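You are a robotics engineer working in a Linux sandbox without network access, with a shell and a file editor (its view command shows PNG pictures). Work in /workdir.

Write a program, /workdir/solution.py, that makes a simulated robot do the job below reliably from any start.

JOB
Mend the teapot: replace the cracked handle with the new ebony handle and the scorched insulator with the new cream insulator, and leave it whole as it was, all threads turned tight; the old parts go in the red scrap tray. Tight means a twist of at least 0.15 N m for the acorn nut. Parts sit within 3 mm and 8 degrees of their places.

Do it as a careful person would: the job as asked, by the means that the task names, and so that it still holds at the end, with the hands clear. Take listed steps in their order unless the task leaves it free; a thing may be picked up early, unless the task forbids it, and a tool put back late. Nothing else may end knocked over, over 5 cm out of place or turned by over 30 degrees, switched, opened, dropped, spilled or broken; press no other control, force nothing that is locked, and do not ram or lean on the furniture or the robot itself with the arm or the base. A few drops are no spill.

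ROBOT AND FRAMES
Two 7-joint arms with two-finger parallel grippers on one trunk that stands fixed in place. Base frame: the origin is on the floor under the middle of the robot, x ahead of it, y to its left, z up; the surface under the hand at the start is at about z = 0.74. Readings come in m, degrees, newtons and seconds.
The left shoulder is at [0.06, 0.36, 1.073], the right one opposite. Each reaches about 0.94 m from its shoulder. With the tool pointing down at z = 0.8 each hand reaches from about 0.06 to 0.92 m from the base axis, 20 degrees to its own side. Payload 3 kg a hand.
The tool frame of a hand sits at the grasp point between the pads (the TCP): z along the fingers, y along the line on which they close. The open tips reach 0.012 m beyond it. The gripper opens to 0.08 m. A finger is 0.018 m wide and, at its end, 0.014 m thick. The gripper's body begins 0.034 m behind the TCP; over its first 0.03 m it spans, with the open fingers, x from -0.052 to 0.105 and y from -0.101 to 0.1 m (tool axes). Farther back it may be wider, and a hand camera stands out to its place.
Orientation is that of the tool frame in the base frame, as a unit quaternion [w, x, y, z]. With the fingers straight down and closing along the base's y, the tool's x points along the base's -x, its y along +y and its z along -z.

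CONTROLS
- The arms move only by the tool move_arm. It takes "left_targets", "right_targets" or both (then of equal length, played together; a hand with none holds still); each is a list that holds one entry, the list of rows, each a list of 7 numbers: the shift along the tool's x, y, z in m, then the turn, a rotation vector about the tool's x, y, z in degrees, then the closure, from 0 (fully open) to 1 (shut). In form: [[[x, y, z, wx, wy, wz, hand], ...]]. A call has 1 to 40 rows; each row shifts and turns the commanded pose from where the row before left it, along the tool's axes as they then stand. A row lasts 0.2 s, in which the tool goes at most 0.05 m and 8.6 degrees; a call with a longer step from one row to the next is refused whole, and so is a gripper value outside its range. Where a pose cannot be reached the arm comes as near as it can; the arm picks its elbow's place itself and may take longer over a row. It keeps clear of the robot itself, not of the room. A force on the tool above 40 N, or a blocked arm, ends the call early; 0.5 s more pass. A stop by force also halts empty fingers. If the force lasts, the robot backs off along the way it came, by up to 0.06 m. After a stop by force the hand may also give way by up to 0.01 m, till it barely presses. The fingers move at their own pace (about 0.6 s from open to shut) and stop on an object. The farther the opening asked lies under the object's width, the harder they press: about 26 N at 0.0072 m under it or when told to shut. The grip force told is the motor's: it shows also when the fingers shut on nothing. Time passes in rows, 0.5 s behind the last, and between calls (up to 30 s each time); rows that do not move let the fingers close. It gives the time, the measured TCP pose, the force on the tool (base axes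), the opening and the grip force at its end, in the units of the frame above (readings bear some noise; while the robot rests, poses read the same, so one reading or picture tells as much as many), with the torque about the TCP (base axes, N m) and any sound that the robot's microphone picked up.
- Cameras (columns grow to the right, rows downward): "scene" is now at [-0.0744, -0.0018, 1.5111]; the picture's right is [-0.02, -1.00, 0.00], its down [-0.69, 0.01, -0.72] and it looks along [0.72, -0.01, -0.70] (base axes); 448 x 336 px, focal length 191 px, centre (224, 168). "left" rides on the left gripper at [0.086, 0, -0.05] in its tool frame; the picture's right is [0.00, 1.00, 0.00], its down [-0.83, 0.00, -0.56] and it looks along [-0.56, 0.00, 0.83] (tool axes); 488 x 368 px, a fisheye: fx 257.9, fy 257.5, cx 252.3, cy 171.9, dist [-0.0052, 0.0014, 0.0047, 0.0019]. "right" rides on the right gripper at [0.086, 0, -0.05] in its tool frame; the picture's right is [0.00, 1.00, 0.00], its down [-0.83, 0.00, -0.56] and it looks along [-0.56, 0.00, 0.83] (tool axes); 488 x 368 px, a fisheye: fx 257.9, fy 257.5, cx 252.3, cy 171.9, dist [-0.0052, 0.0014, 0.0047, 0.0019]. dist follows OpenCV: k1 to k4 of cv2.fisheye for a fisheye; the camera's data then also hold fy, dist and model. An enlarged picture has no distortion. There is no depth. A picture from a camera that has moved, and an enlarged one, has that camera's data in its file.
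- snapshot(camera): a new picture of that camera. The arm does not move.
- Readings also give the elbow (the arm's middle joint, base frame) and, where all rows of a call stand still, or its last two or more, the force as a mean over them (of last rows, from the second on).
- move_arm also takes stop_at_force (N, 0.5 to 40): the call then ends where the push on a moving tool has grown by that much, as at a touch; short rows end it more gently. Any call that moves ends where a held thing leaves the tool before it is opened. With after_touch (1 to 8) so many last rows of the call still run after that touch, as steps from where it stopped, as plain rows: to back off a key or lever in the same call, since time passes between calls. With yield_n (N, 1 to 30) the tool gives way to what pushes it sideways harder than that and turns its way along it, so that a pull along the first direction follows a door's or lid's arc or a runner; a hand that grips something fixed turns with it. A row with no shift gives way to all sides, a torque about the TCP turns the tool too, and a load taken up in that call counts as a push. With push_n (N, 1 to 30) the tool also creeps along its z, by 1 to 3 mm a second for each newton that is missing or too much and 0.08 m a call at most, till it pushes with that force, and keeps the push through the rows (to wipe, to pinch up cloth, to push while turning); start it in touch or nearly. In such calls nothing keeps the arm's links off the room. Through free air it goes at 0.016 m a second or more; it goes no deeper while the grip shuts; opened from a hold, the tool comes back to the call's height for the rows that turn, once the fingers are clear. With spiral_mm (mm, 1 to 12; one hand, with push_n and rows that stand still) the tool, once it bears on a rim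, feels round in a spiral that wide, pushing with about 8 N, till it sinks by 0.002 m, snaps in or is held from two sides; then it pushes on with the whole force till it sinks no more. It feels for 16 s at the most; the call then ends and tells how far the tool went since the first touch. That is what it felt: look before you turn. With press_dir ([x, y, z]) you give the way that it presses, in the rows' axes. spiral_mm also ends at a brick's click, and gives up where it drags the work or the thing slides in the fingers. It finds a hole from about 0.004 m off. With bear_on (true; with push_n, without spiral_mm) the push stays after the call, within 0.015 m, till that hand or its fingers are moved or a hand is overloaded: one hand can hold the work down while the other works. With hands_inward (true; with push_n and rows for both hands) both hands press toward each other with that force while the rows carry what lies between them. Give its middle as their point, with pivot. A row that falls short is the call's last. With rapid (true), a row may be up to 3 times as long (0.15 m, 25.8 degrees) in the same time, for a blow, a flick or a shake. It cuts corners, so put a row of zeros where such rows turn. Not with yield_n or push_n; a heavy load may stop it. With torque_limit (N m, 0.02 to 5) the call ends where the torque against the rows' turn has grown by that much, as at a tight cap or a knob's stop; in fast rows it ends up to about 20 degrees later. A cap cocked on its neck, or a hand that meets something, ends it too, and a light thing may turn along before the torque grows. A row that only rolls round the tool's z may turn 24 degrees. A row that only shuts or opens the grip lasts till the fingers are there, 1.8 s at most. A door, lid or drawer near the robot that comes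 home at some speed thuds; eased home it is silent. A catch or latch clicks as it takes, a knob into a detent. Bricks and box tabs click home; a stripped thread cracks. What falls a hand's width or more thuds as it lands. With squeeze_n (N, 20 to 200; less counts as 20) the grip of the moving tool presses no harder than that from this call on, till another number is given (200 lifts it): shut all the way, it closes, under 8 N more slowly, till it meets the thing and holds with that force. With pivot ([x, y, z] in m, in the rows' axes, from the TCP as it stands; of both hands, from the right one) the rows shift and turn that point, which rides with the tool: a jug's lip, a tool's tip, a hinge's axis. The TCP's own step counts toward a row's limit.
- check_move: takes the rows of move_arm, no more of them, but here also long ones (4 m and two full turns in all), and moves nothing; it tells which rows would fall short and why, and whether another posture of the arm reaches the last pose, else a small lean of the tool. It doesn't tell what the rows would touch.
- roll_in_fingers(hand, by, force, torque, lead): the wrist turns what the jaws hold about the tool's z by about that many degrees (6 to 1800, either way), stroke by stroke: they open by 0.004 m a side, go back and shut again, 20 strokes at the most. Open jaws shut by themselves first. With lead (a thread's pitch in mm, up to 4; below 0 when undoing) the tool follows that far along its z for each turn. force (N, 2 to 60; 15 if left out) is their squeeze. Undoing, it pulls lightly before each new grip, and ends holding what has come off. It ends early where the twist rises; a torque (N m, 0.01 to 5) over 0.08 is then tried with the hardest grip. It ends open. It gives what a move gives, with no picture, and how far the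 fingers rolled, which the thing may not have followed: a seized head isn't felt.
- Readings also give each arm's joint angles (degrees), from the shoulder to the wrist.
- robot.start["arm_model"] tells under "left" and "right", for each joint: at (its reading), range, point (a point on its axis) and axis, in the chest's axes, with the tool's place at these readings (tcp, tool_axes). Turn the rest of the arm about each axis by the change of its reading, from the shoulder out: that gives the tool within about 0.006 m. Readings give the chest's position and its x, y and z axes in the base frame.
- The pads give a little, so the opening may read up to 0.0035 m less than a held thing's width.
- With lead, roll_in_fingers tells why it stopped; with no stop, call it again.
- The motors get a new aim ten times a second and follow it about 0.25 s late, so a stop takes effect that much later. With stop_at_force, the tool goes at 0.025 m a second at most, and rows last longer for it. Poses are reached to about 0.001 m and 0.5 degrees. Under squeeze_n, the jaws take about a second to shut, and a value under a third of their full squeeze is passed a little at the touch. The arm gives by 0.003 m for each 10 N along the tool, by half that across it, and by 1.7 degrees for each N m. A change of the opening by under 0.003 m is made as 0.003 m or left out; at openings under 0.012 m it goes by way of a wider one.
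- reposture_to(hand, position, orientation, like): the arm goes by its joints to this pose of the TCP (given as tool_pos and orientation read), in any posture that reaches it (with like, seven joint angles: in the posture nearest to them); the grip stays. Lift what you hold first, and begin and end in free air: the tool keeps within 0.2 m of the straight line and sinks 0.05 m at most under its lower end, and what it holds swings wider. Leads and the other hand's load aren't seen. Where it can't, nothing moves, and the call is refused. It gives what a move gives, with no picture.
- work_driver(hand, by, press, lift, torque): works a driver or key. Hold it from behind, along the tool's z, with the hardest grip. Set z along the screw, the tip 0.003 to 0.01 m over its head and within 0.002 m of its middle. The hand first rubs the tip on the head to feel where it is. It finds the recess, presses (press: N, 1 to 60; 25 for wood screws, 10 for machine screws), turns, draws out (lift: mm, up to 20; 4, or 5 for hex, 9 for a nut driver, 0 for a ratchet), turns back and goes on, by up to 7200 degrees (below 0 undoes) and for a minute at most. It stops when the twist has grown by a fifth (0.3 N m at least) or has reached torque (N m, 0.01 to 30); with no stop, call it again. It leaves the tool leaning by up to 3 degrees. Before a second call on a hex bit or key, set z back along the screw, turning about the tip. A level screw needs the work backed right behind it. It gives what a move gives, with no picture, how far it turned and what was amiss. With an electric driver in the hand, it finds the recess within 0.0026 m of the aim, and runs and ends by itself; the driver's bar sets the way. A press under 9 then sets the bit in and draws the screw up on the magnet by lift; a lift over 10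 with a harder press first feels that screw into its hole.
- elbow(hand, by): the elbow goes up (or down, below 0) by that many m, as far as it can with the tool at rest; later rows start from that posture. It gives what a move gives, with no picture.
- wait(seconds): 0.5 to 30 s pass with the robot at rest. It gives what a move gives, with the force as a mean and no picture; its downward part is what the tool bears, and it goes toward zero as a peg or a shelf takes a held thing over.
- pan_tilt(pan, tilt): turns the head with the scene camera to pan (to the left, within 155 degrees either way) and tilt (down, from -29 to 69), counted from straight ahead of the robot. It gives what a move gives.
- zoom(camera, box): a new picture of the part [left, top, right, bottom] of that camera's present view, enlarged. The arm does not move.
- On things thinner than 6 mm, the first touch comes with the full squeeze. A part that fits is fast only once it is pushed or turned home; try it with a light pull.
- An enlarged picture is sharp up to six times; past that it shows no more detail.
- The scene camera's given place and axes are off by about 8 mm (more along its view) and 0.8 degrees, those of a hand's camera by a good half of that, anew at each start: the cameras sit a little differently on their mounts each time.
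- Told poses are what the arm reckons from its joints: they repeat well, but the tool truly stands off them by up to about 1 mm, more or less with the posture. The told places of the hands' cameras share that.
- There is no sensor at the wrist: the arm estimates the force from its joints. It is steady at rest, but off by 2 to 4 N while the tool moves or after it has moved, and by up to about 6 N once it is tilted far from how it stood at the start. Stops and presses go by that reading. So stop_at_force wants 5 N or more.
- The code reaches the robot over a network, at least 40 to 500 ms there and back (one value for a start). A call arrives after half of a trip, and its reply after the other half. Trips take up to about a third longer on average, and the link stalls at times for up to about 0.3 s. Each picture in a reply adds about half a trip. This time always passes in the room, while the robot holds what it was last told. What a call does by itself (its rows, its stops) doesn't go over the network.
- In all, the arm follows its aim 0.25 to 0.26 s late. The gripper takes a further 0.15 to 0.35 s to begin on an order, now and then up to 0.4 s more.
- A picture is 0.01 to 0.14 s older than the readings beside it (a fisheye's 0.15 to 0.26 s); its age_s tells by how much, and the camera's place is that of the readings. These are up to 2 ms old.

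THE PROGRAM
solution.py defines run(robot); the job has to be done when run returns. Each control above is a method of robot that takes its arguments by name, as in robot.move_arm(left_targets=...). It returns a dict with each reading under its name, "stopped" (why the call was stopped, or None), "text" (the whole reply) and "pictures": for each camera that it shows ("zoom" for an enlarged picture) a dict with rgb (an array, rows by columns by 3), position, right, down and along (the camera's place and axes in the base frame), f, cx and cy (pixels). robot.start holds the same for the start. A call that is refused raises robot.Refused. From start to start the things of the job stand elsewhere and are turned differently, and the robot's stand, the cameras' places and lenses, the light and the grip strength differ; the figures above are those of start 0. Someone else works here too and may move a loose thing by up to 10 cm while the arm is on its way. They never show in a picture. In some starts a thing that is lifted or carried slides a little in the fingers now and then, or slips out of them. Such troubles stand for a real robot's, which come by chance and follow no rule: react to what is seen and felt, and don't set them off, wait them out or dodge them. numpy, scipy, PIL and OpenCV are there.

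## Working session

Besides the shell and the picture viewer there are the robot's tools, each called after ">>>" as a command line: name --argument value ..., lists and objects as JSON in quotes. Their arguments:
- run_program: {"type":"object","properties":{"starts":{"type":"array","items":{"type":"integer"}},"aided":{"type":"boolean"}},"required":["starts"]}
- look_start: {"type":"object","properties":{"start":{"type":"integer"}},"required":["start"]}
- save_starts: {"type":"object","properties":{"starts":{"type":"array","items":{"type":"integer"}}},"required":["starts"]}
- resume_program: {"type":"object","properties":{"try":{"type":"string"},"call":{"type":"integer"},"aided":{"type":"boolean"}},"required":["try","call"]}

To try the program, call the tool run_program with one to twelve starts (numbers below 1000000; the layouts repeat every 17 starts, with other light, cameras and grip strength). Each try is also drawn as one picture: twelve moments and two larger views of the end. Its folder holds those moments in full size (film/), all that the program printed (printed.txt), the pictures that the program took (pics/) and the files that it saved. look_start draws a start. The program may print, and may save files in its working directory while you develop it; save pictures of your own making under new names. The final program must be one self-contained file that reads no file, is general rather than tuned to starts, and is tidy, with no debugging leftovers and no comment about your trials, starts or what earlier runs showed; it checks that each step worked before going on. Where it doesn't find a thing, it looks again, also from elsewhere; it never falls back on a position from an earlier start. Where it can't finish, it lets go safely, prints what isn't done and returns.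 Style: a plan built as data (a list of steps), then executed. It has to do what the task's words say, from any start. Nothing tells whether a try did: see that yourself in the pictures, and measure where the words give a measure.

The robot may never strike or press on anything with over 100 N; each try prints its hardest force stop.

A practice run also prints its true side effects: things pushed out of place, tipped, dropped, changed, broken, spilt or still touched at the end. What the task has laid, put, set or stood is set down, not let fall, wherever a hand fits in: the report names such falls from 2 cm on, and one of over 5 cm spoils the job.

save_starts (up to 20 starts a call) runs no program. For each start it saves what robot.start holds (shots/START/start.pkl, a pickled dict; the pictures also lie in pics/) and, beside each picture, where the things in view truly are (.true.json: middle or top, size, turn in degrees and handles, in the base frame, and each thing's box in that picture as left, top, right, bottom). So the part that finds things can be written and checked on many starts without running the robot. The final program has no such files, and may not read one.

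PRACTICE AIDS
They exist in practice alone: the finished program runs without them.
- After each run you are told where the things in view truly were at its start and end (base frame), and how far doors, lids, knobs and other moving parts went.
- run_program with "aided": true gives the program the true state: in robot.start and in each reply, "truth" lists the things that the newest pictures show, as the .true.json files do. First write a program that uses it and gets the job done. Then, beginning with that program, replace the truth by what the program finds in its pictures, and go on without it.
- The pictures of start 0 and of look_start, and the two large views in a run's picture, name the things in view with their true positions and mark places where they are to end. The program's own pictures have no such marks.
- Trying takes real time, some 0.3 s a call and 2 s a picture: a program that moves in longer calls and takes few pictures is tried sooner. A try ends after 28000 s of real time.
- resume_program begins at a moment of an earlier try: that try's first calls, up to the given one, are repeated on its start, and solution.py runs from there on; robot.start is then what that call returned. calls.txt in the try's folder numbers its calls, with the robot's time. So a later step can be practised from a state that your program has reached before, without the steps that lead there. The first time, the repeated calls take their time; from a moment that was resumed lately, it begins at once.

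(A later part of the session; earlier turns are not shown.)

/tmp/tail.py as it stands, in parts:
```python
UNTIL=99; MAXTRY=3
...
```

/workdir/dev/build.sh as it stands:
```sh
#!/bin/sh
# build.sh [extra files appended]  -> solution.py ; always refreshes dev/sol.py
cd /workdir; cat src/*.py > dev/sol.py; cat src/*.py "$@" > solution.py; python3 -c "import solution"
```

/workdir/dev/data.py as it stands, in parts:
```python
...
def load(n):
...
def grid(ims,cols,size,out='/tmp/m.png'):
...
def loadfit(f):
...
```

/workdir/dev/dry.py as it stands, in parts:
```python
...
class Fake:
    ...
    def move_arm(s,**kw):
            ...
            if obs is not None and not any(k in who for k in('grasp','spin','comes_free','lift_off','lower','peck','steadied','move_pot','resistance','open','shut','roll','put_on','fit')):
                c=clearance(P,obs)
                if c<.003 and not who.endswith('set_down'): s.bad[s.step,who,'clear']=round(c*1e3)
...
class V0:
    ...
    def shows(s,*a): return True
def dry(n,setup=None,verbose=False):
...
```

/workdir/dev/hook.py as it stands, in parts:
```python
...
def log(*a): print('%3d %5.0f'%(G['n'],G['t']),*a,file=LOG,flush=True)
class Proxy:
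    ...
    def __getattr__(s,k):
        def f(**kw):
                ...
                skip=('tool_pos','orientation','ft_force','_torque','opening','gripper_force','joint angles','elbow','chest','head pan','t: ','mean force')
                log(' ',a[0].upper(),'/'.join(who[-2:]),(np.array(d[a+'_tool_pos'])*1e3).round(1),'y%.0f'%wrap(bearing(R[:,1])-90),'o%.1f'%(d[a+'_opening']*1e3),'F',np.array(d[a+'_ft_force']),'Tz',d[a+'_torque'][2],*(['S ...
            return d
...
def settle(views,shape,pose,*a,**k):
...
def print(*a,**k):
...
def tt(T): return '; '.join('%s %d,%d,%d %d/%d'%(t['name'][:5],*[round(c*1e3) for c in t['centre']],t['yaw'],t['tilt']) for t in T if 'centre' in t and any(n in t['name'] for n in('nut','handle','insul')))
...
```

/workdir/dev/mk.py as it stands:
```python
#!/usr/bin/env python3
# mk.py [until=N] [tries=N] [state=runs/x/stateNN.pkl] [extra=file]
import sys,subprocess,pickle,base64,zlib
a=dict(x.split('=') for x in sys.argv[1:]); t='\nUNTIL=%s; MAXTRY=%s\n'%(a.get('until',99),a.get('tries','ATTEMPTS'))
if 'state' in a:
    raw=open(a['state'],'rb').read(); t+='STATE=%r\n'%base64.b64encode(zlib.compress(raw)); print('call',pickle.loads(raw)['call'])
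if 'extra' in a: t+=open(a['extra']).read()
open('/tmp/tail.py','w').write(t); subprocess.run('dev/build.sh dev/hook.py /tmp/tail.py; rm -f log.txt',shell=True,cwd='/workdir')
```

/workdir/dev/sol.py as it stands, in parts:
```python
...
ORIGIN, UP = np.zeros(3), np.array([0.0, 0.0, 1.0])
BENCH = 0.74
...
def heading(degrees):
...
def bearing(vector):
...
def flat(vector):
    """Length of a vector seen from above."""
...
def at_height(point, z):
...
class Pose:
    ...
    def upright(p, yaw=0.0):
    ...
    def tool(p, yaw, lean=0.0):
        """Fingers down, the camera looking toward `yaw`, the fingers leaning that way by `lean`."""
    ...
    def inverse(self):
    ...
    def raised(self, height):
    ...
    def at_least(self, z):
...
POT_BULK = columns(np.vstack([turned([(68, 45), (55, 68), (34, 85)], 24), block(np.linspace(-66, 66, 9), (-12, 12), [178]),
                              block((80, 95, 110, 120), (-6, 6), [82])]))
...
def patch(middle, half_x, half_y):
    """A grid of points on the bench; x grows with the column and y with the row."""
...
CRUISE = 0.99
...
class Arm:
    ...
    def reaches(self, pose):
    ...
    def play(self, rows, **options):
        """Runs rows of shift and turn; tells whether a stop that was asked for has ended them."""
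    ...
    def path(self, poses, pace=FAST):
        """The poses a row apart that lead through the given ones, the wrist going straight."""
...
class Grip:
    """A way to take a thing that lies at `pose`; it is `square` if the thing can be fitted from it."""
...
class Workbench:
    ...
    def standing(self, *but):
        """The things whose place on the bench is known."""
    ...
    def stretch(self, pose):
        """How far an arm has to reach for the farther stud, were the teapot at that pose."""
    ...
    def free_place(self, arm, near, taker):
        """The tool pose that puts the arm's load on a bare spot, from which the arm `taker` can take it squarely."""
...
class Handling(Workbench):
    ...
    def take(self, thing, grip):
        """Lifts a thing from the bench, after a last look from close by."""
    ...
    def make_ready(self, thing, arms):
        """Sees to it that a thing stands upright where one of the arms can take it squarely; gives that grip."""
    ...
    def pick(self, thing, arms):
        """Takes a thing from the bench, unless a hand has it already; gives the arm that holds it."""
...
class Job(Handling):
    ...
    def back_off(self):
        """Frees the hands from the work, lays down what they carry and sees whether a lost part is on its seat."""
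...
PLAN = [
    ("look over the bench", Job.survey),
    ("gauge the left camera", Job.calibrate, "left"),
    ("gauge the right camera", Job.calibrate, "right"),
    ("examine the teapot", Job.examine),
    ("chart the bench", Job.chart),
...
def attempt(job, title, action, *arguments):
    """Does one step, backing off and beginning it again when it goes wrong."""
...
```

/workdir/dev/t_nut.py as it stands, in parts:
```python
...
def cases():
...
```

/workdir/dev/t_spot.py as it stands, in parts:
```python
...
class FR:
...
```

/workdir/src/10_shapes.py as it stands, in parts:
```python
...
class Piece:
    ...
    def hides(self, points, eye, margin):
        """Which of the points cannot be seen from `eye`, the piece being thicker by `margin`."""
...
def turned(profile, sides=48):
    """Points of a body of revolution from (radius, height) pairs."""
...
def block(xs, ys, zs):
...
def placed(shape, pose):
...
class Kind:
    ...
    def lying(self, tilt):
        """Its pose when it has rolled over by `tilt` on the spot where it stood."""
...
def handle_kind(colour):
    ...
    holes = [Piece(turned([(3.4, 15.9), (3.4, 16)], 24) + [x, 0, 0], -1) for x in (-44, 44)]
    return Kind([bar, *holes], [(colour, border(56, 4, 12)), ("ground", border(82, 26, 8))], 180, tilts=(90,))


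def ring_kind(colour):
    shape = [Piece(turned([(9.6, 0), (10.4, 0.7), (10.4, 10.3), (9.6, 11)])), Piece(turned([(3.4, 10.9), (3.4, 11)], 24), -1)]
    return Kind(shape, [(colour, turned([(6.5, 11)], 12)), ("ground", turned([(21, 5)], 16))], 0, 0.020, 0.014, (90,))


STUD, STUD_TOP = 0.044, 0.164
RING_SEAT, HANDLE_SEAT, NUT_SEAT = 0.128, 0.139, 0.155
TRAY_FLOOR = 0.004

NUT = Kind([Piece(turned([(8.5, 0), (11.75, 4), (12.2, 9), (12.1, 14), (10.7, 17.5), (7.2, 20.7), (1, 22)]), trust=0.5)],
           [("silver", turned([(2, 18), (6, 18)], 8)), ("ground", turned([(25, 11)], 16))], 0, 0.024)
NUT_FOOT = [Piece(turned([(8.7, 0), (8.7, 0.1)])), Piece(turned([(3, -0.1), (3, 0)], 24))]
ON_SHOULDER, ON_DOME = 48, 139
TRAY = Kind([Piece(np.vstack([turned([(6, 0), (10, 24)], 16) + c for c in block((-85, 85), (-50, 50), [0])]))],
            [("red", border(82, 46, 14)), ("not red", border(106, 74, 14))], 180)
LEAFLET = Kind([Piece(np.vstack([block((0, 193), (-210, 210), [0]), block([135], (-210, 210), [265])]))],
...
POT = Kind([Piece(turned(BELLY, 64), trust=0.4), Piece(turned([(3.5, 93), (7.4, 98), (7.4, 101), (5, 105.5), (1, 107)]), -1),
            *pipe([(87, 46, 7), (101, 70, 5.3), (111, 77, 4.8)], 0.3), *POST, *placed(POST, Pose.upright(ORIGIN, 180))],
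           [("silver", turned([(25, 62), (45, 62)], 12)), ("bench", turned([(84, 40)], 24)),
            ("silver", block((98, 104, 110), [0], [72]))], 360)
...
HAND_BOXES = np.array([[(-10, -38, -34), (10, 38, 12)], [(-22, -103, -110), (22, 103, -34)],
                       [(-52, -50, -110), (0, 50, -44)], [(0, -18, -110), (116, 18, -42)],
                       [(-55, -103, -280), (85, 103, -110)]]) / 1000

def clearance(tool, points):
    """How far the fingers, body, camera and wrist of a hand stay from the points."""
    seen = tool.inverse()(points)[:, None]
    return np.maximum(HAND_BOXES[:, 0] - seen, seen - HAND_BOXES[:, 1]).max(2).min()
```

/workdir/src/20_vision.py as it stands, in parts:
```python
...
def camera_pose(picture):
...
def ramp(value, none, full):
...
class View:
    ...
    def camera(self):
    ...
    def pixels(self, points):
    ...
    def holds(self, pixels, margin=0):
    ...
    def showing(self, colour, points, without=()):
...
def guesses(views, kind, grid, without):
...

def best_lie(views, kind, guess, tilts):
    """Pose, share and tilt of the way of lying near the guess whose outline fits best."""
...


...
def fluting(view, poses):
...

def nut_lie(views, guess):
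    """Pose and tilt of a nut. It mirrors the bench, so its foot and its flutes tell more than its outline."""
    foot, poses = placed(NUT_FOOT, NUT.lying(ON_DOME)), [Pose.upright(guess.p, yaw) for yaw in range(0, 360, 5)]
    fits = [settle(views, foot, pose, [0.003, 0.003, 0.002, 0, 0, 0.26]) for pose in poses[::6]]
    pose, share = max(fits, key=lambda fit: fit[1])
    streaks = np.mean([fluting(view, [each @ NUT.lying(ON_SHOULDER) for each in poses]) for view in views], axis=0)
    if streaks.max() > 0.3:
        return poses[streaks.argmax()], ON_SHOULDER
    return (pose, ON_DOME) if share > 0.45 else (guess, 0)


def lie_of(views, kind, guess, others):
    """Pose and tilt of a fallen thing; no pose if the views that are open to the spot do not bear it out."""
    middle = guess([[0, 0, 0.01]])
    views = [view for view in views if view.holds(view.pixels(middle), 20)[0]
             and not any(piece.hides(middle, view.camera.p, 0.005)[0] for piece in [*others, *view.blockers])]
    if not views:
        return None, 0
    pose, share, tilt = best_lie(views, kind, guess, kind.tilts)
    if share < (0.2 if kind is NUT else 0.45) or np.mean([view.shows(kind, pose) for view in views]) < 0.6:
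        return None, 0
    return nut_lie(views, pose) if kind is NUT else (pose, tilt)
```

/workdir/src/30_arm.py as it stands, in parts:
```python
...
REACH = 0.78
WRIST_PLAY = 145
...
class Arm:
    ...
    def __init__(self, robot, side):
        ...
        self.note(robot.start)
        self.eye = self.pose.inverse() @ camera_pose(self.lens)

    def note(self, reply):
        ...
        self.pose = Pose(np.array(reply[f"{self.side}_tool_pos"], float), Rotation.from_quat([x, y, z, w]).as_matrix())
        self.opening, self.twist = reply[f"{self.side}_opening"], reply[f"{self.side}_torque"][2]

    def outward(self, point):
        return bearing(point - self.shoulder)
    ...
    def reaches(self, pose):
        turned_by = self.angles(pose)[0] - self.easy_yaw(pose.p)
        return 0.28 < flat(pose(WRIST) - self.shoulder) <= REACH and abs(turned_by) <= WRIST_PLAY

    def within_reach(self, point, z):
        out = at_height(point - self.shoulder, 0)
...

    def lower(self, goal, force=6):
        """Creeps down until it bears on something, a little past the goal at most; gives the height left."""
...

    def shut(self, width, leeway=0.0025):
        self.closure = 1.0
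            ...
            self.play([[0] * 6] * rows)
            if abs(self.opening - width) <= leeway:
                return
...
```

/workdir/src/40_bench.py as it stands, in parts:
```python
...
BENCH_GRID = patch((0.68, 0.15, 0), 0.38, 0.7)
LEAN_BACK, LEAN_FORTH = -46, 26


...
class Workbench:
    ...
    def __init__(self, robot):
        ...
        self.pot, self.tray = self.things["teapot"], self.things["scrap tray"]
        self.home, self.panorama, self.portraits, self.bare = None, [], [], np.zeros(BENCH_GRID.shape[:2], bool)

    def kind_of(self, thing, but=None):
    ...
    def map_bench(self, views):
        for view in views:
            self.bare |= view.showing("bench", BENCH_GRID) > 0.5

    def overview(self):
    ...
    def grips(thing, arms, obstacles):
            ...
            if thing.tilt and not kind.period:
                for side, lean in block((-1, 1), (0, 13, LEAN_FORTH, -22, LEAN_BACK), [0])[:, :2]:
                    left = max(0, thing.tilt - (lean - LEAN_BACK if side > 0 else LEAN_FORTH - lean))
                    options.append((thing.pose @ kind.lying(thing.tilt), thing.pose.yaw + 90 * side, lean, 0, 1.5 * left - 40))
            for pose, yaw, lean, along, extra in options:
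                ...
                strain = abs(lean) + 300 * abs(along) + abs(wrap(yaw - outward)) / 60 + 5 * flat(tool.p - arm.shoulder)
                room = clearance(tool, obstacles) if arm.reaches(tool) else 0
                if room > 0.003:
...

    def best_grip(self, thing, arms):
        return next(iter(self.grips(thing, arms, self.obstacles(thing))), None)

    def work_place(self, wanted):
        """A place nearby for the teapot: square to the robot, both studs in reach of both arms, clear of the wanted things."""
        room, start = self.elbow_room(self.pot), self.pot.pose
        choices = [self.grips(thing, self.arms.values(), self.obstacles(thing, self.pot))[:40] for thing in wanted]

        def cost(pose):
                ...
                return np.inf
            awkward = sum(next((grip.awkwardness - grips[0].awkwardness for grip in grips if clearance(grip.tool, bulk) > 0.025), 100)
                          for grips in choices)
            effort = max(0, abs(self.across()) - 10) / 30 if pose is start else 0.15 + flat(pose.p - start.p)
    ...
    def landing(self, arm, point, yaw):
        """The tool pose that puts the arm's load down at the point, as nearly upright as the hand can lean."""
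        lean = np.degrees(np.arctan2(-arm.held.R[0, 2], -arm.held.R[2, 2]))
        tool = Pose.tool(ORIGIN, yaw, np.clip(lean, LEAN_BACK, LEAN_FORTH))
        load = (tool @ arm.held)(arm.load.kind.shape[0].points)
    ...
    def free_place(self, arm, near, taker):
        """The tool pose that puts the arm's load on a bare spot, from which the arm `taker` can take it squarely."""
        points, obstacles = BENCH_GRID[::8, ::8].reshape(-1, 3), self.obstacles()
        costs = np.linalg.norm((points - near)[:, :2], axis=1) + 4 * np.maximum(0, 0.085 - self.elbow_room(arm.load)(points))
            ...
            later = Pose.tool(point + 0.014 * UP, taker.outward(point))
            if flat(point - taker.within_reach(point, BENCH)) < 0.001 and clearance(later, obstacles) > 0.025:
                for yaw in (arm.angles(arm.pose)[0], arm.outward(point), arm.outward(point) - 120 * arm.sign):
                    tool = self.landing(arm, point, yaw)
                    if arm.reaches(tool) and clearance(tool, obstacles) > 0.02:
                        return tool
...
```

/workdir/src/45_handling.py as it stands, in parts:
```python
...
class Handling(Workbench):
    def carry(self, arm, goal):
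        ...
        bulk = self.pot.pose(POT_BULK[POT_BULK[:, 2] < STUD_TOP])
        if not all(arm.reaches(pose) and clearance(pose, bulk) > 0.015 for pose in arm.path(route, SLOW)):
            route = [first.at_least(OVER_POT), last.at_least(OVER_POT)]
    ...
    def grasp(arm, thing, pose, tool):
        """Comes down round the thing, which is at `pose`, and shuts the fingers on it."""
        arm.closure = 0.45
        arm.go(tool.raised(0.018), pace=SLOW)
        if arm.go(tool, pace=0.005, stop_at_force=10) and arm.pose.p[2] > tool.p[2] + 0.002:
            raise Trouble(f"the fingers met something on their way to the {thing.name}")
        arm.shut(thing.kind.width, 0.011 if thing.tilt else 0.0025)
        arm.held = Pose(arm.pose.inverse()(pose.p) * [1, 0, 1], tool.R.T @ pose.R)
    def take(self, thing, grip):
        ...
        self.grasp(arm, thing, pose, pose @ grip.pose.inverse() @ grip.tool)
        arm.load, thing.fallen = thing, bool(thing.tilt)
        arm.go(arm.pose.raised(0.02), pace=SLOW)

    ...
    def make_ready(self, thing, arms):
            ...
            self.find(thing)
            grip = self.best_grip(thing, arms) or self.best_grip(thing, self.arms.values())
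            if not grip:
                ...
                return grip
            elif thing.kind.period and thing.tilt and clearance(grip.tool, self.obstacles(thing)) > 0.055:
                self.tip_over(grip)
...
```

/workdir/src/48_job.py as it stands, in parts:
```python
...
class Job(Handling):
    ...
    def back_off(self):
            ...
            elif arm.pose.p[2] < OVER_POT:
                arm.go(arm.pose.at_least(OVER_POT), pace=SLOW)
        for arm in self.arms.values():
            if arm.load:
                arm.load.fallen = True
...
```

```bash
cd /workdir && cp -r src /tmp/src_v3 && cat dev/ed.py && cat > /tmp/e.py <<'E'
import re
def sub(f,a,b,n=1):
    p='/workdir/src/'+f; s=open(p).read(); assert s.count(a)>=1 and (n==0 or s.count(a)==n),(f,a,s.count(a)); open(p,'w').write(s.replace(a,b))
def cut(f,a,b,new):
    p='/workdir/src/'+f; s=open(p).read(); i=s.index(a); j=s.index(b,i) if b else len(s); open(p,'w').write(s[:i]+new+s[j:])
E
cp /tmp/e.py dev/e.py; PYTHONPATH=dev python3 - <<'E'
from e import *
sub('10_shapes.py','ON_SHOULDER, ON_DOME = 48, 139\n','')
sub('10_shapes.py','TRAY_FLOOR = 0.004\n','TRAY_FLOOR = 0.004\nON_SHOULDER, ON_SIDE, ON_DOME = 48, 90, 139\n')
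sub('10_shapes.py','tilts=(90,))','tilts=(ON_SIDE,))')
sub('10_shapes.py','0.014, (90,))','0.014, (ON_SIDE,))')
cut('10_shapes.py','\n\ndef clearance',None,'''WRIST_BOXES = np.array([[(0, -120, -280), (135, 120, -162)]]) / 1000


''')
sub('30_arm.py','''        turned_by = self.angles(pose)[0] - self.easy_yaw(pose.p)
        return 0.28 < flat(pose(WRIST) - self.shoulder) <= REACH and abs(turned_by) <= WRIST_PLAY
''','''        """Near the shoulder the fingers cannot lean far outward without the wrist flipping over."""
        distance, turned_by = flat(pose(WRIST) - self.shoulder), self.angles(pose)[0] - self.easy_yaw(pose.p)
        lean_out = np.degrees(np.arcsin(pose.R[:, 2] @ heading(self.outward(pose.p))))
        return max(0.28, 0.24 + lean_out / 90) < distance <= REACH and abs(turned_by) <= WRIST_PLAY

    def clearance(self, tool, points):
        """How far the hand, its camera and the wrist's joints, which stand out toward the elbow, stay from the points."""
        wrist = tool @ Pose.upright(ORIGIN, bearing(tool.inverse()(self.shoulder + 0.5 * UP)))
        return min(np.maximum(boxes[:, 0] - seen[:, None], seen[:, None] - boxes[:, 1]).max(2).min()
                   for boxes, seen in ((HAND_BOXES, tool.inverse()(points)), (WRIST_BOXES, wrist.inverse()(points))))
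''')
sub('30_arm.py','''reply[f"{self.side}_torque"][2]
''','''reply[f"{self.side}_torque"][2]
        self.joints = [float(angle) for angle in reply[f"{self.side}_joint angles"]]
''')
sub('30_arm.py','''        self.eye = self.pose.inverse() @ camera_pose(self.lens)
''','''        self.eye, self.first_posture = self.pose.inverse() @ camera_pose(self.lens), self.joints
''')
sub('30_arm.py','''    def lower(self''','''    def unwind(self):
        """Parks the arm in its first posture if its upper arm or forearm has rolled over."""
        if max(abs(self.joints[2]), abs(self.joints[4])) > 110:
            self.go(self.pose.at_least(self.rest.p[2]))
            self.note(self.robot.reposture_to(hand=self.side, position=self.rest.p.tolist(), orientation=[0, 0, 1, 0],
                                              like=self.first_posture))

    def lower(self''')
sub('30_arm.py','''    def shut(self, width, leeway=0.0025):''','''    def shut(self, width, less=0.0):
        """Grips a thing that is that wide, or up to so much less."""''')
sub('30_arm.py','if abs(self.opening - width) <= leeway:','if -0.0025 - less <= self.opening - width <= 0.0025:')
sub('45_handling.py','0.011 if thing.tilt else 0.0025','0.009 * bool(thing.tilt)')
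sub('45_handling.py','and clearance(pose, bulk)','and arm.clearance(pose, bulk)')
sub('45_handling.py','and clearance(grip.tool','and grip.arm.clearance(grip.tool')
sub('40_bench.py','room = clearance(tool','room = arm.clearance(tool')
sub('40_bench.py','''            awkward = sum(next((grip.awkwardness - grips[0].awkwardness for grip in grips if clearance(grip.tool, bulk) > 0.025), 100)
                          for grips in choices)''','''            awkward = sum(next((grip.awkwardness - grips[0].awkwardness for grip in grips
                                if grip.arm.clearance(grip.tool, bulk) > 0.025), 100) for grips in choices)''')
sub('40_bench.py','and clearance(later','and taker.clearance(later')
sub('40_bench.py','and clearance(tool','and arm.clearance(tool')
# vision
sub('20_vision.py','''    "not red"''','''    "not ground": lambda light, red: ramp(red, 0.05, 0.11) * ramp(red, 0.68, 0.58),
    "not red"''')
cut('20_vision.py','def best_lie','BALL =','''def gleam(views, guess, without):
    """Where near the guess a spot of a nut's size stands out from the ground, and how cleanly (0 to 1)."""
    spots = guess.p + block(np.arange(-10, 10.1, 0.5), np.arange(-10, 10.1, 0.5), [13]) / 1000
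    rings = [spots[:, None] + turned(block(radii, [0], [0])[:, :2], 24) / 1000 for radii in ((5, 8, 9.5), (14, 16))]
    core, halo = (np.mean([view.showing("not ground", ring, without) for view in views], axis=(0, 2)) for ring in rings)
    score = core * (1 - halo)
    return Pose(at_height(spots[score >= 0.93 * score.max()].mean(0), guess.p[2])), score.max()


def best_lie(views, kind, guess, tilts):
    """Pose, share and tilt of the way of lying near the guess whose outline fits best."""
    fits = []
    for tilt in (0, *tilts):
        shape, any_way = placed(kind.shape, kind.lying(tilt)), tilt and not kind.period
        spread = [0.007, 0.007, views[0].mount.doubt, 0, 0, 0.2 if any_way else 0.1 * bool(kind.period)]
        for yaw in range(0, 180, 20) if any_way else [0]:
            fits.append((*settle(views, shape, guess @ Pose.upright(ORIGIN, yaw), spread), tilt))
    return max(fits, key=lambda fit: fit[1])


def spot(views, kind, grid, without=(), fallen=False):
    """Where on the grid a thing of that kind is, going by colours and outline; None if it is not seen."""
    best, merit = None, 0.0
    for score, guess in guesses(views, kind, grid, without):
        view = min(views, key=lambda v: np.abs(v.pixels(guess.p) / v.size - 0.5).max())
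        least = 0.65 if kind is NUT else max(0.35, 0.25 / score) if fallen else max(0.55, 0.42 / score)
        with suppress(Trouble):
            pose, share, *_ = gleam([view], guess, without) if kind is NUT else best_lie([view], kind, guess, kind.tilts * fallen)
            if share > least and score ** 2 * share > merit:
                best, merit = pose, score ** 2 * share
    return best


''')
cut('20_vision.py','def nut_lie',None,'''def nut_lie(views, guess):
    """Pose and tilt of a nut. It mirrors the bench, so its foot and its flutes tell more than its outline."""
    poses = [Pose.upright(guess.p, yaw) for yaw in range(0, 360, 5)]
    streaks = np.mean([fluting(view, [each @ NUT.lying(60) for each in poses]) for view in views], axis=0)
    along = poses[streaks.argmax()]
    if streaks.max() > 0.28:
        tilt, seeds, otherwise = ON_SIDE, (along, along @ Pose.upright(ORIGIN, 180)), (along, ON_SHOULDER)
    else:
        tilt, seeds, otherwise = ON_DOME, poses[::6], (guess, 0)
    fits = [settle(views, placed(NUT_FOOT, NUT.lying(tilt)), seed, [0.003, 0.004, 0.002, 0, 0, 0.26]) for seed in seeds]
    pose, share = max(fits, key=lambda fit: fit[1])
    return (pose, tilt) if share > 0.42 else otherwise


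def lie_of(views, kind, guess, others):
    """Pose and tilt of a fallen thing; no pose if the views that are open to the spot do not bear it out."""
    middle = guess([[0, 0, 0.01]])
    views = [view for view in views if view.holds(view.pixels(middle), 20)[0]
             and not any(piece.hides(middle, view.camera.p, 0.005)[0] for piece in [*others, *view.blockers])]
    if not views:
        return None, 0
    if kind is NUT:
        pose, share = gleam(views, guess, others)
        return nut_lie(views, pose) if share > 0.7 else (None, 0)
    pose, share, tilt = best_lie(views, kind, guess, kind.tilts)
    return (pose, tilt) if share > 0.45 and np.mean([view.shows(kind, pose) for view in views]) > 0.6 else (None, 0)


''')
# landing etc
sub('40_bench.py','''as nearly upright as the hand can lean."""
        lean = np.degrees(np.arctan2(-arm.held.R[0, 2], -arm.held.R[2, 2]))
''','''so that it comes to stand, or else to lie on its side."""
        lean = np.degrees(np.arctan2(-arm.held.R[0, 2], -arm.held.R[2, 2]))
        if not LEAN_BACK - RIGHTS_ITSELF <= lean <= LEAN_FORTH + RIGHTS_ITSELF:
            lean -= ON_SIDE * np.sign(lean)
''')
sub('40_bench.py','LEAN_BACK, LEAN_FORTH = -46, 26\n','LEAN_BACK, LEAN_FORTH, RIGHTS_ITSELF = -46, 26, 33\n')
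sub('40_bench.py','''                for side, lean in block((-1, 1), (0, 13, LEAN_FORTH, -22, LEAN_BACK), [0])[:, :2]:
                    left = max(0, thing.tilt - (lean - LEAN_BACK if side > 0 else LEAN_FORTH - lean))
''','''                for side, lean in block((-1, 1), (0, 8, 16, 24, -24, -36, -44), [0])[:, :2]:
                    swing = lean - LEAN_BACK if side > 0 else LEAN_FORTH - lean
                    left = max(0, thing.tilt - ON_SIDE * (thing.tilt > ON_SIDE) - swing)
''')
cut('40_bench.py','    def best_grip','    def work_place','''    def best_grip(self, thing, arms):
        """Grips like those that have failed come last."""
        def cost(grip):
            ends = np.array([(0.1, 0, 0), WRIST])
            return grip.awkwardness + 60 * sum(np.abs(grip.tool(ends) - tool(ends)).max() < 0.02 for tool in self.failed)
        return min(self.grips(thing, arms, self.obstacles(thing)), key=cost, default=None)

''')
sub('40_bench.py','''        self.home, self.panorama, self.portraits, self.bare = None, [], [], np.zeros(BENCH_GRID.shape[:2], bool)
''','''        self.home, self.panorama, self.portraits, self.failed = None, [], [], []
        self.bare = np.zeros(BENCH_GRID.shape[:2], bool)
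''')
cut('40_bench.py','        points, obstacles = BENCH_GRID[::8','                    tool = self.landing','''        points, obstacles, tilted = BENCH_GRID[::8, ::8].reshape(-1, 3), self.obstacles(), bool(arm.load.tilt)
        cramped = np.maximum(0, 0.085 + 0.045 * tilted - self.elbow_room(arm.load)(points))
        for point in points[np.argsort(np.linalg.norm((points - near)[:, :2], axis=1) + 4 * cramped)]:
            later, sideways = Pose.tool(point + 0.014 * UP, taker.outward(point)), arm.outward(point) - 90 * arm.sign
            if flat(point - taker.within_reach(point, BENCH)) < 0.001 and taker.clearance(later, obstacles) > 0.025:
                for yaw in (sideways if tilted else arm.angles(arm.pose)[0], arm.outward(point), sideways - 30 * arm.sign):
''')
sub('45_handling.py','''        arm.closure = 0.45
        arm.travel(grip.tool.raised(0.045))''','''        self.failed.append(grip.tool)
        arm.closure = 0.45
        arm.travel(grip.tool.raised(0.045))''')
sub('45_handling.py','''        arm.load, thing.fallen = thing, bool(thing.tilt)
''','''        arm.load, thing.fallen, self.failed = thing, bool(thing.tilt), []
''')
sub('45_handling.py','grip = self.best_grip(thing, arms) or self','grip = not thing.tilt and self.best_grip(thing, arms) or self')
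sub('48_job.py','''                arm.go(arm.pose.at_least(OVER_POT), pace=SLOW)
''','''                arm.go(arm.pose.at_least(OVER_POT), pace=SLOW)
            arm.unwind()
''')
E
sed -i 's/c=clearance(P,obs)/c=arm.clearance(P,obs)/' dev/dry.py
python3 - <<'E'
p='/workdir/dev/hook.py'; s=open(p).read()
s=s.replace("""'Tz',d[a+'_torque'][2],*(""","""'Tz',d[a+'_torque'][2],'q%d,%d,%d,%d'%tuple(np.array(d[a+'_joint angles'])[[2,4,5,6]]),*(""")
open(p,'w').write(s)
E
dev/build.sh; cat dev/t_spot.py; cat dev/lg.sh; time python3 dev/dry.py
```

```text
def ed(f,*pairs):
    f='/workdir/'+f; s=open(f).read()
    for a,b in zip(pairs[::2],pairs[1::2]):
        assert s.count(a)==1,(f,s.count(a),a[:70]); s=s.replace(a,b)
    open(f,'w').write(s)
def fn(f,name,new):
    "replace a def (method or function) by name; new='' deletes it"
    import re
    f='/workdir/'+f; s=open(f).read(); m=list(re.finditer(r'^( *)def %s\('%name,s,re.M)); assert len(m)==1,(name,len(m)); m=m[0]; ind=len(m.group(1))
    e=re.compile(r'\n+(?= {0,%d}[^ \n])|\n*\Z'%ind).search(s,m.end())
    open(f,'w').write(s[:m.start()]+(new.strip('\n')+s[e.start():] if new else s[e.end():]))
import sys,time; sys.path.insert(0,'/workdir/dev')
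from data import *
from sol import *
class FR:
    def __init__(s,n): s.start=pickle.load(open('/workdir/shots/%d/start.pkl'%n,'rb'))
def rep(Q,h,per): return ' none  ' if Q is None else '%3.0f %3.0f'%(flat(Q.p-h['centre'])*1e3,wrap(Q.yaw-h['yaw']-180,per) if per else 0)
NAMES={'teapot':'cracked handle','scrap tray':'red scrap tray','ebony handle':'ebony handle','new insulator':'cream insulator'}
if __name__=='__main__':
  for n in STARTS:
    d=load(n); T=d['truth']; J=Job(FR(n)); V=[View(x['pic'],J.head) for x in d['views'] if x['tag']=='tile']; t=time.time(); out='%2d'%n
    for name,tn in NAMES.items():
        th=J.things[name]; J.spot(th,V,BENCH_GRID); out+=' | %s %s'%(name[:5],rep(th.pose,T[tn],th.kind.period))
    print(out,'%.1fs'%(time.time()-t),end=' || ')
    for tag,name in (('potfar','teapot'),('barfar','ebony handle'),('ringfar','new insulator'),('trayfar','scrap tray')):
        for x in d['views']:
            th=J.things[name]
            if x['tag']==tag: print(tag[:3],rep(spot([View(x['pic'],Mount())],J.kind_of(th),patch(T[NAMES[name]]['centre'],.2,.2),J.others(th)),T[NAMES[name]],th.kind.period),end=' ')
    print()
#!/bin/sh
# lg.sh folder firststep laststep : compact log
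awk "/===== $2 /,/===== $(($3+1)) /" /workdir/runs/$1/log.txt | sed -e 's/stopped in row.*//' -e 's/  */ /g' | cut -c1-${4:-170}
1 home 724,-81/85 W660,-52/90(2s) F600,149 F560,-230 Gl3 Gl4 Gl3 Gr3 back 0 t769
2 home 705,69/79 W612,103/90(2s) F600,369 F600,-150 Gr14 Gl5 Gl3 Gr3 back 0 t771
3 home 522,220/65 W540,31/90(2s) F500,249 F500,-190 Gl3 Gl3 Gl2 Gr2 back 0 t766
4 home 711,-11/37 W660,-88/90 F640,129 F620,-290 Gl60! F780,169 Gl4 Gl5 Gl3 Gr3 back 0 t805
6 home 668,-56/149 W636,-64/90(3s) F560,89 F520,-290 Gl2 Gl3 Gl3 Gr2 back 0 t769
8 home 641,224/66 W576,139/90 F540,389 F540,-110 Gl3 Gl4 Gl2 Gr3 back 0 t773
9 home 608,65/130 W564,43/90(3s) F480,209 F500,-210 Gl2 Gl3 Gl2 Gr2 back 0 t759
10 home 583,124/100 F500,329 F460,-150 Gl2 Gl5 Gl2 Gr2 back 0 t712
12 home 619,106/99 F540,309 F740,-110 Gl2 Gl4 Gl2 Gr4 back 0 t710
13 home 512,46/126 W528,103/90(3s) F600,329 F440,-50 Gr34 Gl2 Gl3 Gr2 back 0 t785
15 home 692,130/59 W684,19/90 F700,269 F660,-210 G- G- G- G- G- G- G- G- G- G- G- G- G- G- FAIL 13 the new insulator cannot be got at back 110 t381
16 home 697,229/135 W576,163/90 F560,429 F520,-30 Gr4 Gl56! F762,405 Gl4 Gl3 Gr3 back 0 t813
real	0m39.307s
user	0m38.737s
sys	0m0.376s
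```

```bash
cd /workdir && cat > /tmp/t.py <<'E'
import sys; sys.path.insert(0,'/workdir/dev')
from dry import *
def setup(J,r):
    for t in J.standing(): print(t.name,(t.pose.p*1e3).round(),round(t.pose.yaw))
    th=J.things['new insulator']; G=J.grips(th,J.arms.values(),J.obstacles(th,J.pot))
    print(len(G),[(g.arm.side[0],round(g.awkwardness),g.arm.angles(g.tool).round().tolist()) for g in G[:12]])
    room=J.elbow_room(J.pot); s=J.pot.pose
    for y in np.arange(-.1,.22,.024):
        o=''
        for x in np.arange(.48,.72,.024):
            P=Pose.upright((x,y,BENCH),90); way=room(np.linspace(s.p,P.p,25)); bad=way.min()<min(.09,way[0]-.002)
            o+='%4d%s'%(max(g.arm.clearance(g.tool,P(POT_BULK)) for g in G[:40])*1e3,'x' if bad else 's' if J.stretch(P)>REACH+.03 else ' ')
        print('%.3f'%y,o)
    raise SystemExit
dry(int(sys.argv[1]),setup)
E
python3 /tmp/t.py 15
```

```text
teapot [692. 130. 740.] 59
scrap tray [ 800. -240.  740.] 87
leaflet [971.  76. 740.] -2
ebony handle [854. 374. 740.] -3
new insulator [810. -28. 740.] 37
13 [('r', 22, [44.0, 18.0]), ('r', 26, [4.0, 18.0]), ('r', 27, [24.0, 18.0]), ('r', 48, [164.0, -22.0]), ('r', 57, [184.0, -22.0]), ('r', 59, [204.0, -22.0]), ('r', 59, [144.0, -33.0]), ('r', 59, [164.0, -33.0]), ('l', 60, [-187.0, -33.0]), ('l', 60, [-207.0, -33.0]), ('r', 75, [184.0, -33.0]), ('r', 78, [204.0, -33.0])]
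-0.100  101x  84x  67x  51x  31x   9x -13x -24x -37  -34x
-0.076   99x  82x  66x  49x  27x   4x -18x -30x -38  -35 
-0.052   91x  74x  58x  42x  22x   0x -19x -30x -39  -36 
-0.028   85x  69x  52x  38x  20x   1x -19x -30x -34  -35 
-0.004   84x  68x  51x  38x  18x   0x -19x -31x -31  -35 
0.020   92x  76x  59x  40x  20x   1x -20x -29x -29  -34 
0.044   91x  72x  58x  38x  19x   0x -19x -24x -24  -27 
0.068   89x  73x  59x  40x  21x   0x -17x -20x -19  -13 
0.092   85x  75x  58x  38x  19x   9x   0x  -5x  -8   -8 
0.116   91x  79x  64x  51x  41x  31x  21x  14x  11    7s
0.140  110x  97x  84x  72x  63x  53x  43x  35x  31s  25x
0.164  129x 117x 102x  92x  85x  75x  65x  55x  51s  45x
0.188  147x 134x 124x 114x 104x  97x  87x  77x  72s  63x
0.212  165x 155x 145x 136x 126x 116x 108x  99x  92s  81x
```

```bash
cd /workdir && cat > /tmp/t.py <<'E'
import sys; sys.path.insert(0,'/workdir/dev')
from dry import *
def show(J):
    room=J.elbow_room(J.pot); s=J.pot.pose
    for y in np.arange(.3,-.1,-.0125):
        print('%6.3f'%y,''.join('#' if r<.008 else '.' for r in room(block(np.arange(.4,.95,.0075),[y],[BENCH]))))
def setup(J,r):
    show(J); raise SystemExit
dry(int(sys.argv[1]),setup)
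E
python3 /tmp/t.py 15; python3 -c "
import sys; sys.path.insert(0,'dev')
from data import *
print([x['tag'] for x in load(15)['views']])"
```

```text
 0.300 ########################..................................................
 0.287 ########################..................................................
 0.275 ########################..................................................
 0.262 ########################..................................................
 0.250 ########################..................................................
 0.237 ########################..................................................
 0.225 ########################..................................................
 0.212 ########################............................#####.................
 0.200 ########################..........................#######.................
 0.187 ########################.........................#####....................
 0.175 ########################.........................######...................
 0.162 ########################.........................####.....................
 0.150 ########################.........................##.......................
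 0.137 ########################..................................................
 0.125 ########################..................................................
 0.112 ########################..................................................
 0.100 ########################..................................................
 0.087 ########################..................................................
 0.075 ########################..................................................
 0.062 ########################..................................................
 0.050 ##################.#####..................................................
 0.037 ##################.#####..................................................
 0.025 ########################..................................................
 0.012 ########################..................................................
-0.000 ########################..................................................
-0.013 ########################..............................###.................
-0.025 ########################.............................#####................
-0.038 ########################.............................#####................
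-0.050 ########################..................................................
-0.063 ########################..................................................
-0.075 ########################..................................................
-0.088 ########################..................................................
['scene', 'tile', 'tile', 'tile', 'potfar', 'pot', 'pot', 'pot', 'barfar', 'bar', 'potfar', 'pot', 'pot', 'pot', 'ringfar', 'trayfar']
```

```bash
cd /workdir && cat > /tmp/t.py <<'E'
import sys; sys.path.insert(0,'/workdir/dev')
from data import *
F=sorted(glob.glob('runs/02[23]_start*/state08.pkl')); B=[cv2.medianBlur(pickle.load(open(f,'rb'))['job']['bare'].astype(np.uint8),5) for f in F][1:5]
for r in range(B[0].shape[0]-1,0,-16): print(' | '.join(''.join('.' if c else '#' for c in b[r,::8]) for b in B))
d=load(15); print([(x['pic']['position'],x['pic']['along'],x['pic']['f'],x['pic']['cx'],x['pic']['cy']) for x in d['views'] if x['tag']=='tile'][1])
E
python3 /tmp/t.py
```

```text
#######################..##########.## | ############.###.#######........###### | #######################............### | ##############..##..................##
########################............## | ############.......#...#...####..##### | ####################..##..#.....##.### | ##############..##....#...#...####..##
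#################..###..............## | ############..##...........###...##### | ################.........##.####.##### | ##############...............###....##
#############..##..###..............## | ############..##.......#...###........ | ##############..##....##..##.####..... | ##############..##........#..####.....
####................................## | ###########................###........ | ##############..##.......#...#####.... | ##############...............####.....
#####...............................## | ###########...#........#...##......... | ##############........##..##.###...... | ######.#####.#...#........#..###......
####................................## | ###########........................... | ##############...##................... | #########..#.#........................
####.................................# | ###########........................... | ##############........................ | ###########..#........................
####.................................# | #########.#........................... | ##############........................ | ##########...#........................
####.................................# | ########..#........................... | ##############........................ | #########....#........................
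.###.................................# | #######...#........................... | ##############........................ | ########.....#........................
..##................................## | ########..#........................... | ##############.......#................ | ######......##........................
...#................................## | #######...#..........#................ | #######....###........#............... | ######.......#........................
####..........................######## | #########.#........................... | ##..####.#..##........#............... | ######.......#........................
...#.....................############# | ###########........................... | ##.#..####..##.......................# | ####.........#........................
...#......................############ | ##.....####..........................# | ##.##....##..#.......................# | ####.........#.....................###
...#......................############ | #.........#....................####### | #####........#.......................# | ##.#.........#.....................###
...#......................############ | .#........#....................####### | ####.........#.......................# | ###..........#.....###............####
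...#...........####.......############ | .#........#...................######## | ####.........#......................## | ##...........#.....####...........####
####...........####.......############ | ##.#......#........####.......######## | #####........#......................## | #####...#....#....................####
####......................############ | ###########........###........######## | #####........#......................## | #####........#....................####
...#......................############ | ######..###...................######## | ########.....#......####............## | #..#.........#....................####
...#......................############ | ..........#...................######## | #######.............####...........### | ###..........#....................####
...#.........######.......############ | #.........#...................######## | ...................................### | ###..........#....................####
...#.........######........#...####### | #....###..#..................######### | ...................................... | ...#.....#...#....................####
...#.........######.................## | .#.#......#...........#......######### | ####.........#.........#####.......... | .........###.#.........#####..........
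#####........######.................## | .#........#.........#######...######## | ##...........#.........######......... | ......########.........#######........
#####........######..................# | #......####.........#######........... | .........##..#.........######......... | ############.#.........######.........
###################################### | ###########.........######............ | ......#####.##.........######......... | ###########..#.........######.........
###################################### | ############........######............ | #..########..#.........######......... | ##############.........######.........
###################################### | ############.......................... | ##############........................ | ##############........................
###################################### | ###################################### | ###################################### | ######################################
###################################### | ###################################### | ###################################### | ######################################
###################################### | ###################################### | ###################################### | ######################################
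###################################### | ###################################### | ###################################### | ######################################
(array([-0.077,  0.011,  1.508]), array([ 0.689,  0.086, -0.72 ]), 748.0, 238.5, 180.6)
```

```bash
cd /workdir; ls runs/02[23]_start*/state08.pkl; cat > /tmp/t.py <<'E'
import sys; sys.path.insert(0,'/workdir/dev')
from data import *
F=sorted(glob.glob('runs/02[23]_start*/state08.pkl'))[3]
b=pickle.load(open(F,'rb'))['job']['bare'].astype(np.uint8)*255
d=loadfit(F.replace('state08','spot004'))
grid([b.T[::-1,::-1].copy(),d['views'][0].rgb],2,420)
E
python3 /tmp/t.py
```

```text
runs/022_start21/state08.pkl
runs/023_start12/state08.pkl
runs/023_start19/state08.pkl
runs/023_start21/state08.pkl
runs/023_start32/state08.pkl
runs/023_start33/state08.pkl
runs/023_start7/state08.pkl
```

View /tmp/m.png

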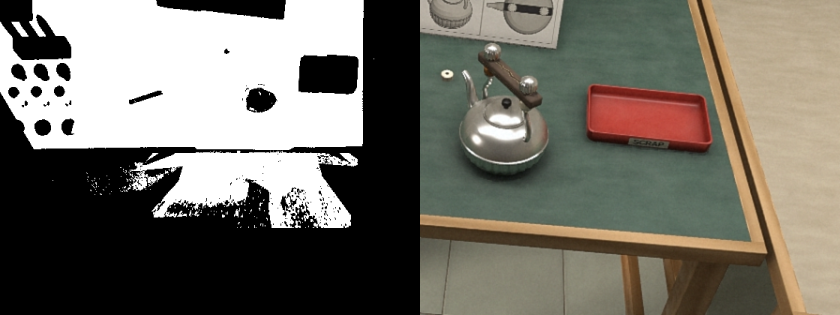

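```bash
cd /workdir && PYTHONPATH=dev python3 - <<'E'
from e import *
sub('10_shapes.py','WRIST_BOXES = np.array([[(0, -120, -280), (135, 120, -162)]]) / 1000\n','WRIST_JOINTS, WRIST_RADIUS = block([88], (0, -75), [-207]) / 1000, 0.048\n')
cut('30_arm.py','        return min(np.maximum(boxes','    def within_reach','''        seen, joints = tool.inverse()(points)[:, None], wrist(WRIST_JOINTS * [1, self.sign, 1])
        return min(np.maximum(HAND_BOXES[:, 0] - seen, seen - HAND_BOXES[:, 1]).max(2).min(),
                   np.linalg.norm(points[:, None] - joints, axis=2).min() - WRIST_RADIUS)

''')
sub('40_bench.py','''        for view in views:
            self.bare |= view.showing("bench", BENCH_GRID) > 0.5
''','''        """Notes where the bench is bare; floor that looks like it is cut off by the bench's rim."""
        behind = BENCH_GRID[..., 0] > BENCH_GRID[..., 0].mean()
        for view in views:
            _, areas = cv2.connectedComponents((view.showing("bench", BENCH_GRID) > 0.5).astype(np.uint8))
            known = areas[(self.bare | behind) & (areas > 0)]
            if len(known):
                self.bare |= areas == np.bincount(known).argmax()
''')
sub('40_bench.py','bulk) > 0.025), 100)','bulk) > 0.018), 300)')
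E
dev/build.sh; cat > /tmp/t.py <<'E'
import sys; sys.path.insert(0,'/workdir/dev')
from t_spot import *
J=Job(FR(1)); L=J.arms['left']; P=Pose.upright((.6137,-.053,.74),90)
real=np.vstack([block(np.linspace(-66,66,20),(-11,11),[155]),[[44,0,164],[-44,0,177]]])/1000
for T in (Pose.tool((.786,.003,.7906),-175,-22),Pose.tool((.786,.0067,.780),-180,-22),Pose.tool((.781,.005,.757),-180,-22)): print(L.clearance(T,P(real)),L.clearance(T,P(POT_BULK)))
E
python3 /tmp/t.py; python3 dev/dry.py
```

```text
-0.007126855898069731 -0.025243788286503917
-0.014302479077492707 -0.03730750806832744
-0.035621993334810045 -0.04042228623724731
1 home 724,-81/85 W660,-52/90(2s) F600,149 F560,-230 Gl3 Gl4 Gl3 Gr3 back 0 t769
2 home 705,69/79 W624,91/90 F600,349 F600,-150 Gr14 Gl5 Gl3 Gr3 back 0 t770
3 home 522,220/65 W528,55/90(2s) F500,309 F500,-170 Gl3 Gl3 Gl2 Gr2 back 0 t765
4 home 711,-11/37 W648,-52/90 F640,209 F640,-270 Gl60! F780,169 Gl4 Gl5 Gl3 Gr3 back 0 t807
6 home 668,-56/149 W636,-64/90(2s) F560,89 F520,-290 Gl2 Gl3 Gl3 Gr2 back 0 t769
8 home 641,224/66 W576,139/90 F540,389 F540,-110 Gl3 Gl4 Gl2 Gr3 back 0 t773
9 home 608,65/130 W564,43/90(2s) F480,209 F500,-210 Gl2 Gl3 Gl2 Gr2 back 0 t759
10 home 583,124/100 F500,329 F460,-150 Gl2 Gl5 Gl2 Gr2 back 0 t712
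12 home 619,106/99 F540,309 F740,-110 Gl2 Gl4 Gl2 Gr4 back 0 t710
13 home 512,46/126 W480,-4/90(2s) F560,229 F480,-290 Gr4 Gl2 Gl3 Gr2 back 0 t771
15 home 692,130/59 W660,115/90 F660,369 F640,-110 Gr22 W672,31/90 Gl10 Gl3 Gr4 back 0 t797
     {(12, 'scrap/grasp_on_pot', 'far'): 794, (12, 'grasp_on_pot/grasp', 'far'): 794, (12, 'grasp/shut', 'far'): 794, (12, 'scrap/comes_free', 'far'): 794, (12, 'scrap/lift_off', 'far'): 794, (12, 'scrap/carry', 'far'): 794}
16 home 697,229/135 W552,163/90 F560,429 F520,-30 Gr4 Gl56! F762,405 Gl4 Gl3 Gr3 back 0 t815
```

```bash
cd /workdir && sed -i 's|/ 1000, 0.048|/ 1000, 0.042|' src/10_shapes.py && dev/build.sh && python3 dev/dry.py 15 2 4 && cat > /tmp/t.py <<'E'
import sys; sys.path.insert(0,'/workdir/dev')
from t_nut import *
print([(tilt,)+(lambda r:(r[0] and (r[1],round(flat(r[0].p-c)*1e3)),))(lie_of(V,NUT,Pose(at_height(c+[.004,-.003,0],BENCH)),[])) for k,V,c,tilt,yaw in cases()])
n=miss=0; errs=[]
for f in sorted(glob.glob('runs/02[34]_*/spot*.pkl')):
    if 'nut' not in pickle.load(open(f,'rb'))['who']: continue
    v=loadfit(f)['views'][0]; T=v.truth; mid=v.camera.p+v.camera.R[:,2]*(BENCH-v.camera.p[2])/v.camera.R[2,2]; W=[]
    for t in T:
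        if 'centre' not in t: continue
        c=np.array(t['centre'])
        if t['name']=='silver teapot': W+=placed(POT.shape+placed(handle_kind('brown').shape[:1],Pose(HANDLE_SEAT*UP))+[p for x in(-STUD,STUD) for p in placed(NUT.shape,Pose(np.array([x,0,NUT_SEAT])))],Pose.upright(at_height(c,BENCH),t['yaw']+180)@Pose(np.array([-.0255,0,0])))
        elif c[2]<.8 and 'insul' in t['name']: W+=placed(ring_kind('cream').shape,Pose(c-.0055*UP))
    N=[np.array(t['centre']) for t in T if 'acorn' in t['name'] and t['centre'][2]<.8 and v.holds(v.pixels(np.array(t['centre'])),15) and np.abs(np.array(t['centre'])-mid).max()<.19]
    P=spot([v],NUT,patch(mid,.2,.2),W,True); e=P and min([flat(P.p-c) for c in N],default=9); n+=1
    if (P is None)!=(not N) or (P and e>.004): print(f,len(N),P and (P.p*1e3).round(),e)
    elif P: errs.append(e)
print(n,np.mean(errs),np.max(errs))
E
python3 /tmp/t.py
```

```text
15 home 692,130/59 W660,103/90 F660,369 F640,-110 Gr22 Gl10 Gl3 Gr3 back 0 t768
     {(12, 'scrap/grasp_on_pot', 'far'): 786, (12, 'grasp_on_pot/grasp', 'far'): 786, (12, 'grasp/shut', 'far'): 786, (12, 'scrap/comes_free', 'far'): 786, (12, 'scrap/lift_off', 'far'): 786, (12, 'scrap/carry', 'far'): 786}
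2 home 705,69/79 W624,91/90 F600,349 F600,-150 Gr14 Gl5 Gl3 Gr3 back 0 t770
4 home 711,-11/37 W660,-52/90 F640,189 F640,-270 Gl60! F780,189 Gl4 Gl5 Gl3 Gr3 back 0 t806
[(0, (0, 0)), (139, (139, 1)), (139, (139, 0)), (0, (0, 0)), (139, (139, 0)), (48, (48, 1)), (139, (139, 1)), (0, (0, 1)), (139, (139, 2)), (0, (0, 1)), (0, (0, 1)), (0, (0, 1)), (0, (0, 1)), (0, (0, 1)), (0, (0, 0)), (0, (0, 1)), (90, (90, 1)), (90, (90, 1)), (90, (90, 1)), (90, (90, 1)), (90, (90, 2)), (139, (139, 0)), (139, (139, 1)), (0, (0, 1)), (-1, None), (0, (0, 1)), (-1, None), (-1, None), (0, (0, 0))]
runs/024_start18/spot036.pkl 1 [784.   0. 740.] 0.006462887749979549
runs/024_start19/spot031.pkl 1 [664. 205. 740.] 0.005522750248914818
30 0.0013505381905657865 0.003905975757166252
```

```bash
cd /workdir && cat > dev/x_drop.py <<'E'

def experiment(job):
    robot=job.robot
    def truth(arm,p):
        robot.snapshot(camera=arm.side); T=[t for t in G['truth'] if 'centre' in t and .73<t['centre'][2]<.8 and any(n in t['name'] for n in('nut','handle','insul'))]
        return sorted(T,key=lambda t:flat(np.array(t['centre'])-p))[:1]
    def tip(name):
        th=job.things[name]; g=job.make_ready(th,job.arms.values()); arm=g.arm; p=th.pose.p; obs=job.obstacles(th)
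        if th.kind.period:
            for k in range(3):
                job.pick(th,[arm]); at=job.free_place(arm,job.pot.pose.p+[.03,.3*arm.sign,0],arm).p; s=1 if k%2 else -1
                arm.travel(Pose.tool(at_height(at,BENCH+.085),arm.outward(at))); arm.play([[0,0,0,6*s,0,0]]*10); arm.open(.05); robot.wait(seconds=1); arm.play([[0,0,0,-6*s,0,0]]*10); arm.go(arm.pose.at_least(CRUISE))
                th.pose,th.fallen=Pose.upright(at_height(at,BENCH)),True; T=truth(arm,at); print('TIPPED',tt(T))
                if 60<T[0]['tilt']<120: break
        else:
            for d in (-90,90,-60,60,-120,-30,30,0):
                yaw=arm.outward(p)+d*arm.sign; A,B=(Pose.tool(p+.0175*UP,yaw,l) for l in (24,-46))
                if all(arm.reaches(T) and arm.clearance(T,obs)>.015 for T in (A,B)): break
            else: return print('no room to tip',name)
            job.take(th,Grip(0,arm,Pose.upright(p,yaw),A,False)); arm.go(B.raised(.02)); arm.lower(B.raised(-.003)); arm.open(.04); arm.go(arm.pose.raised(.05)); arm.go(Pose.tool(at_height(p,CRUISE),yaw))
            th.fallen=True; print('TIPPED',tt(truth(arm,p)))
        t=G['t']; ok=attempt(job,'ready',Job.make_ready,th,[arm]); print('  ->',ok,tt(truth(arm,th.pose.p)),'%ds'%(G['t']-t))
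    for i,step in enumerate(PLAN):
        log('=====',i,step[0])
        if not attempt(job,*step): return print('FAILED',i)
        if i==10:
            for n,name in enumerate(('left nut','right nut','new insulator','ebony handle')):
                log('=====',20+n,name)
                try: tip(name)
                except (Trouble,robot.Refused) as e: print('setup',e); job.back_off()
            if UNTIL<20: return
E
python3 dev/mk.py tries=4 extra=dev/x_drop.py until=11
```

```text
(no output)
```

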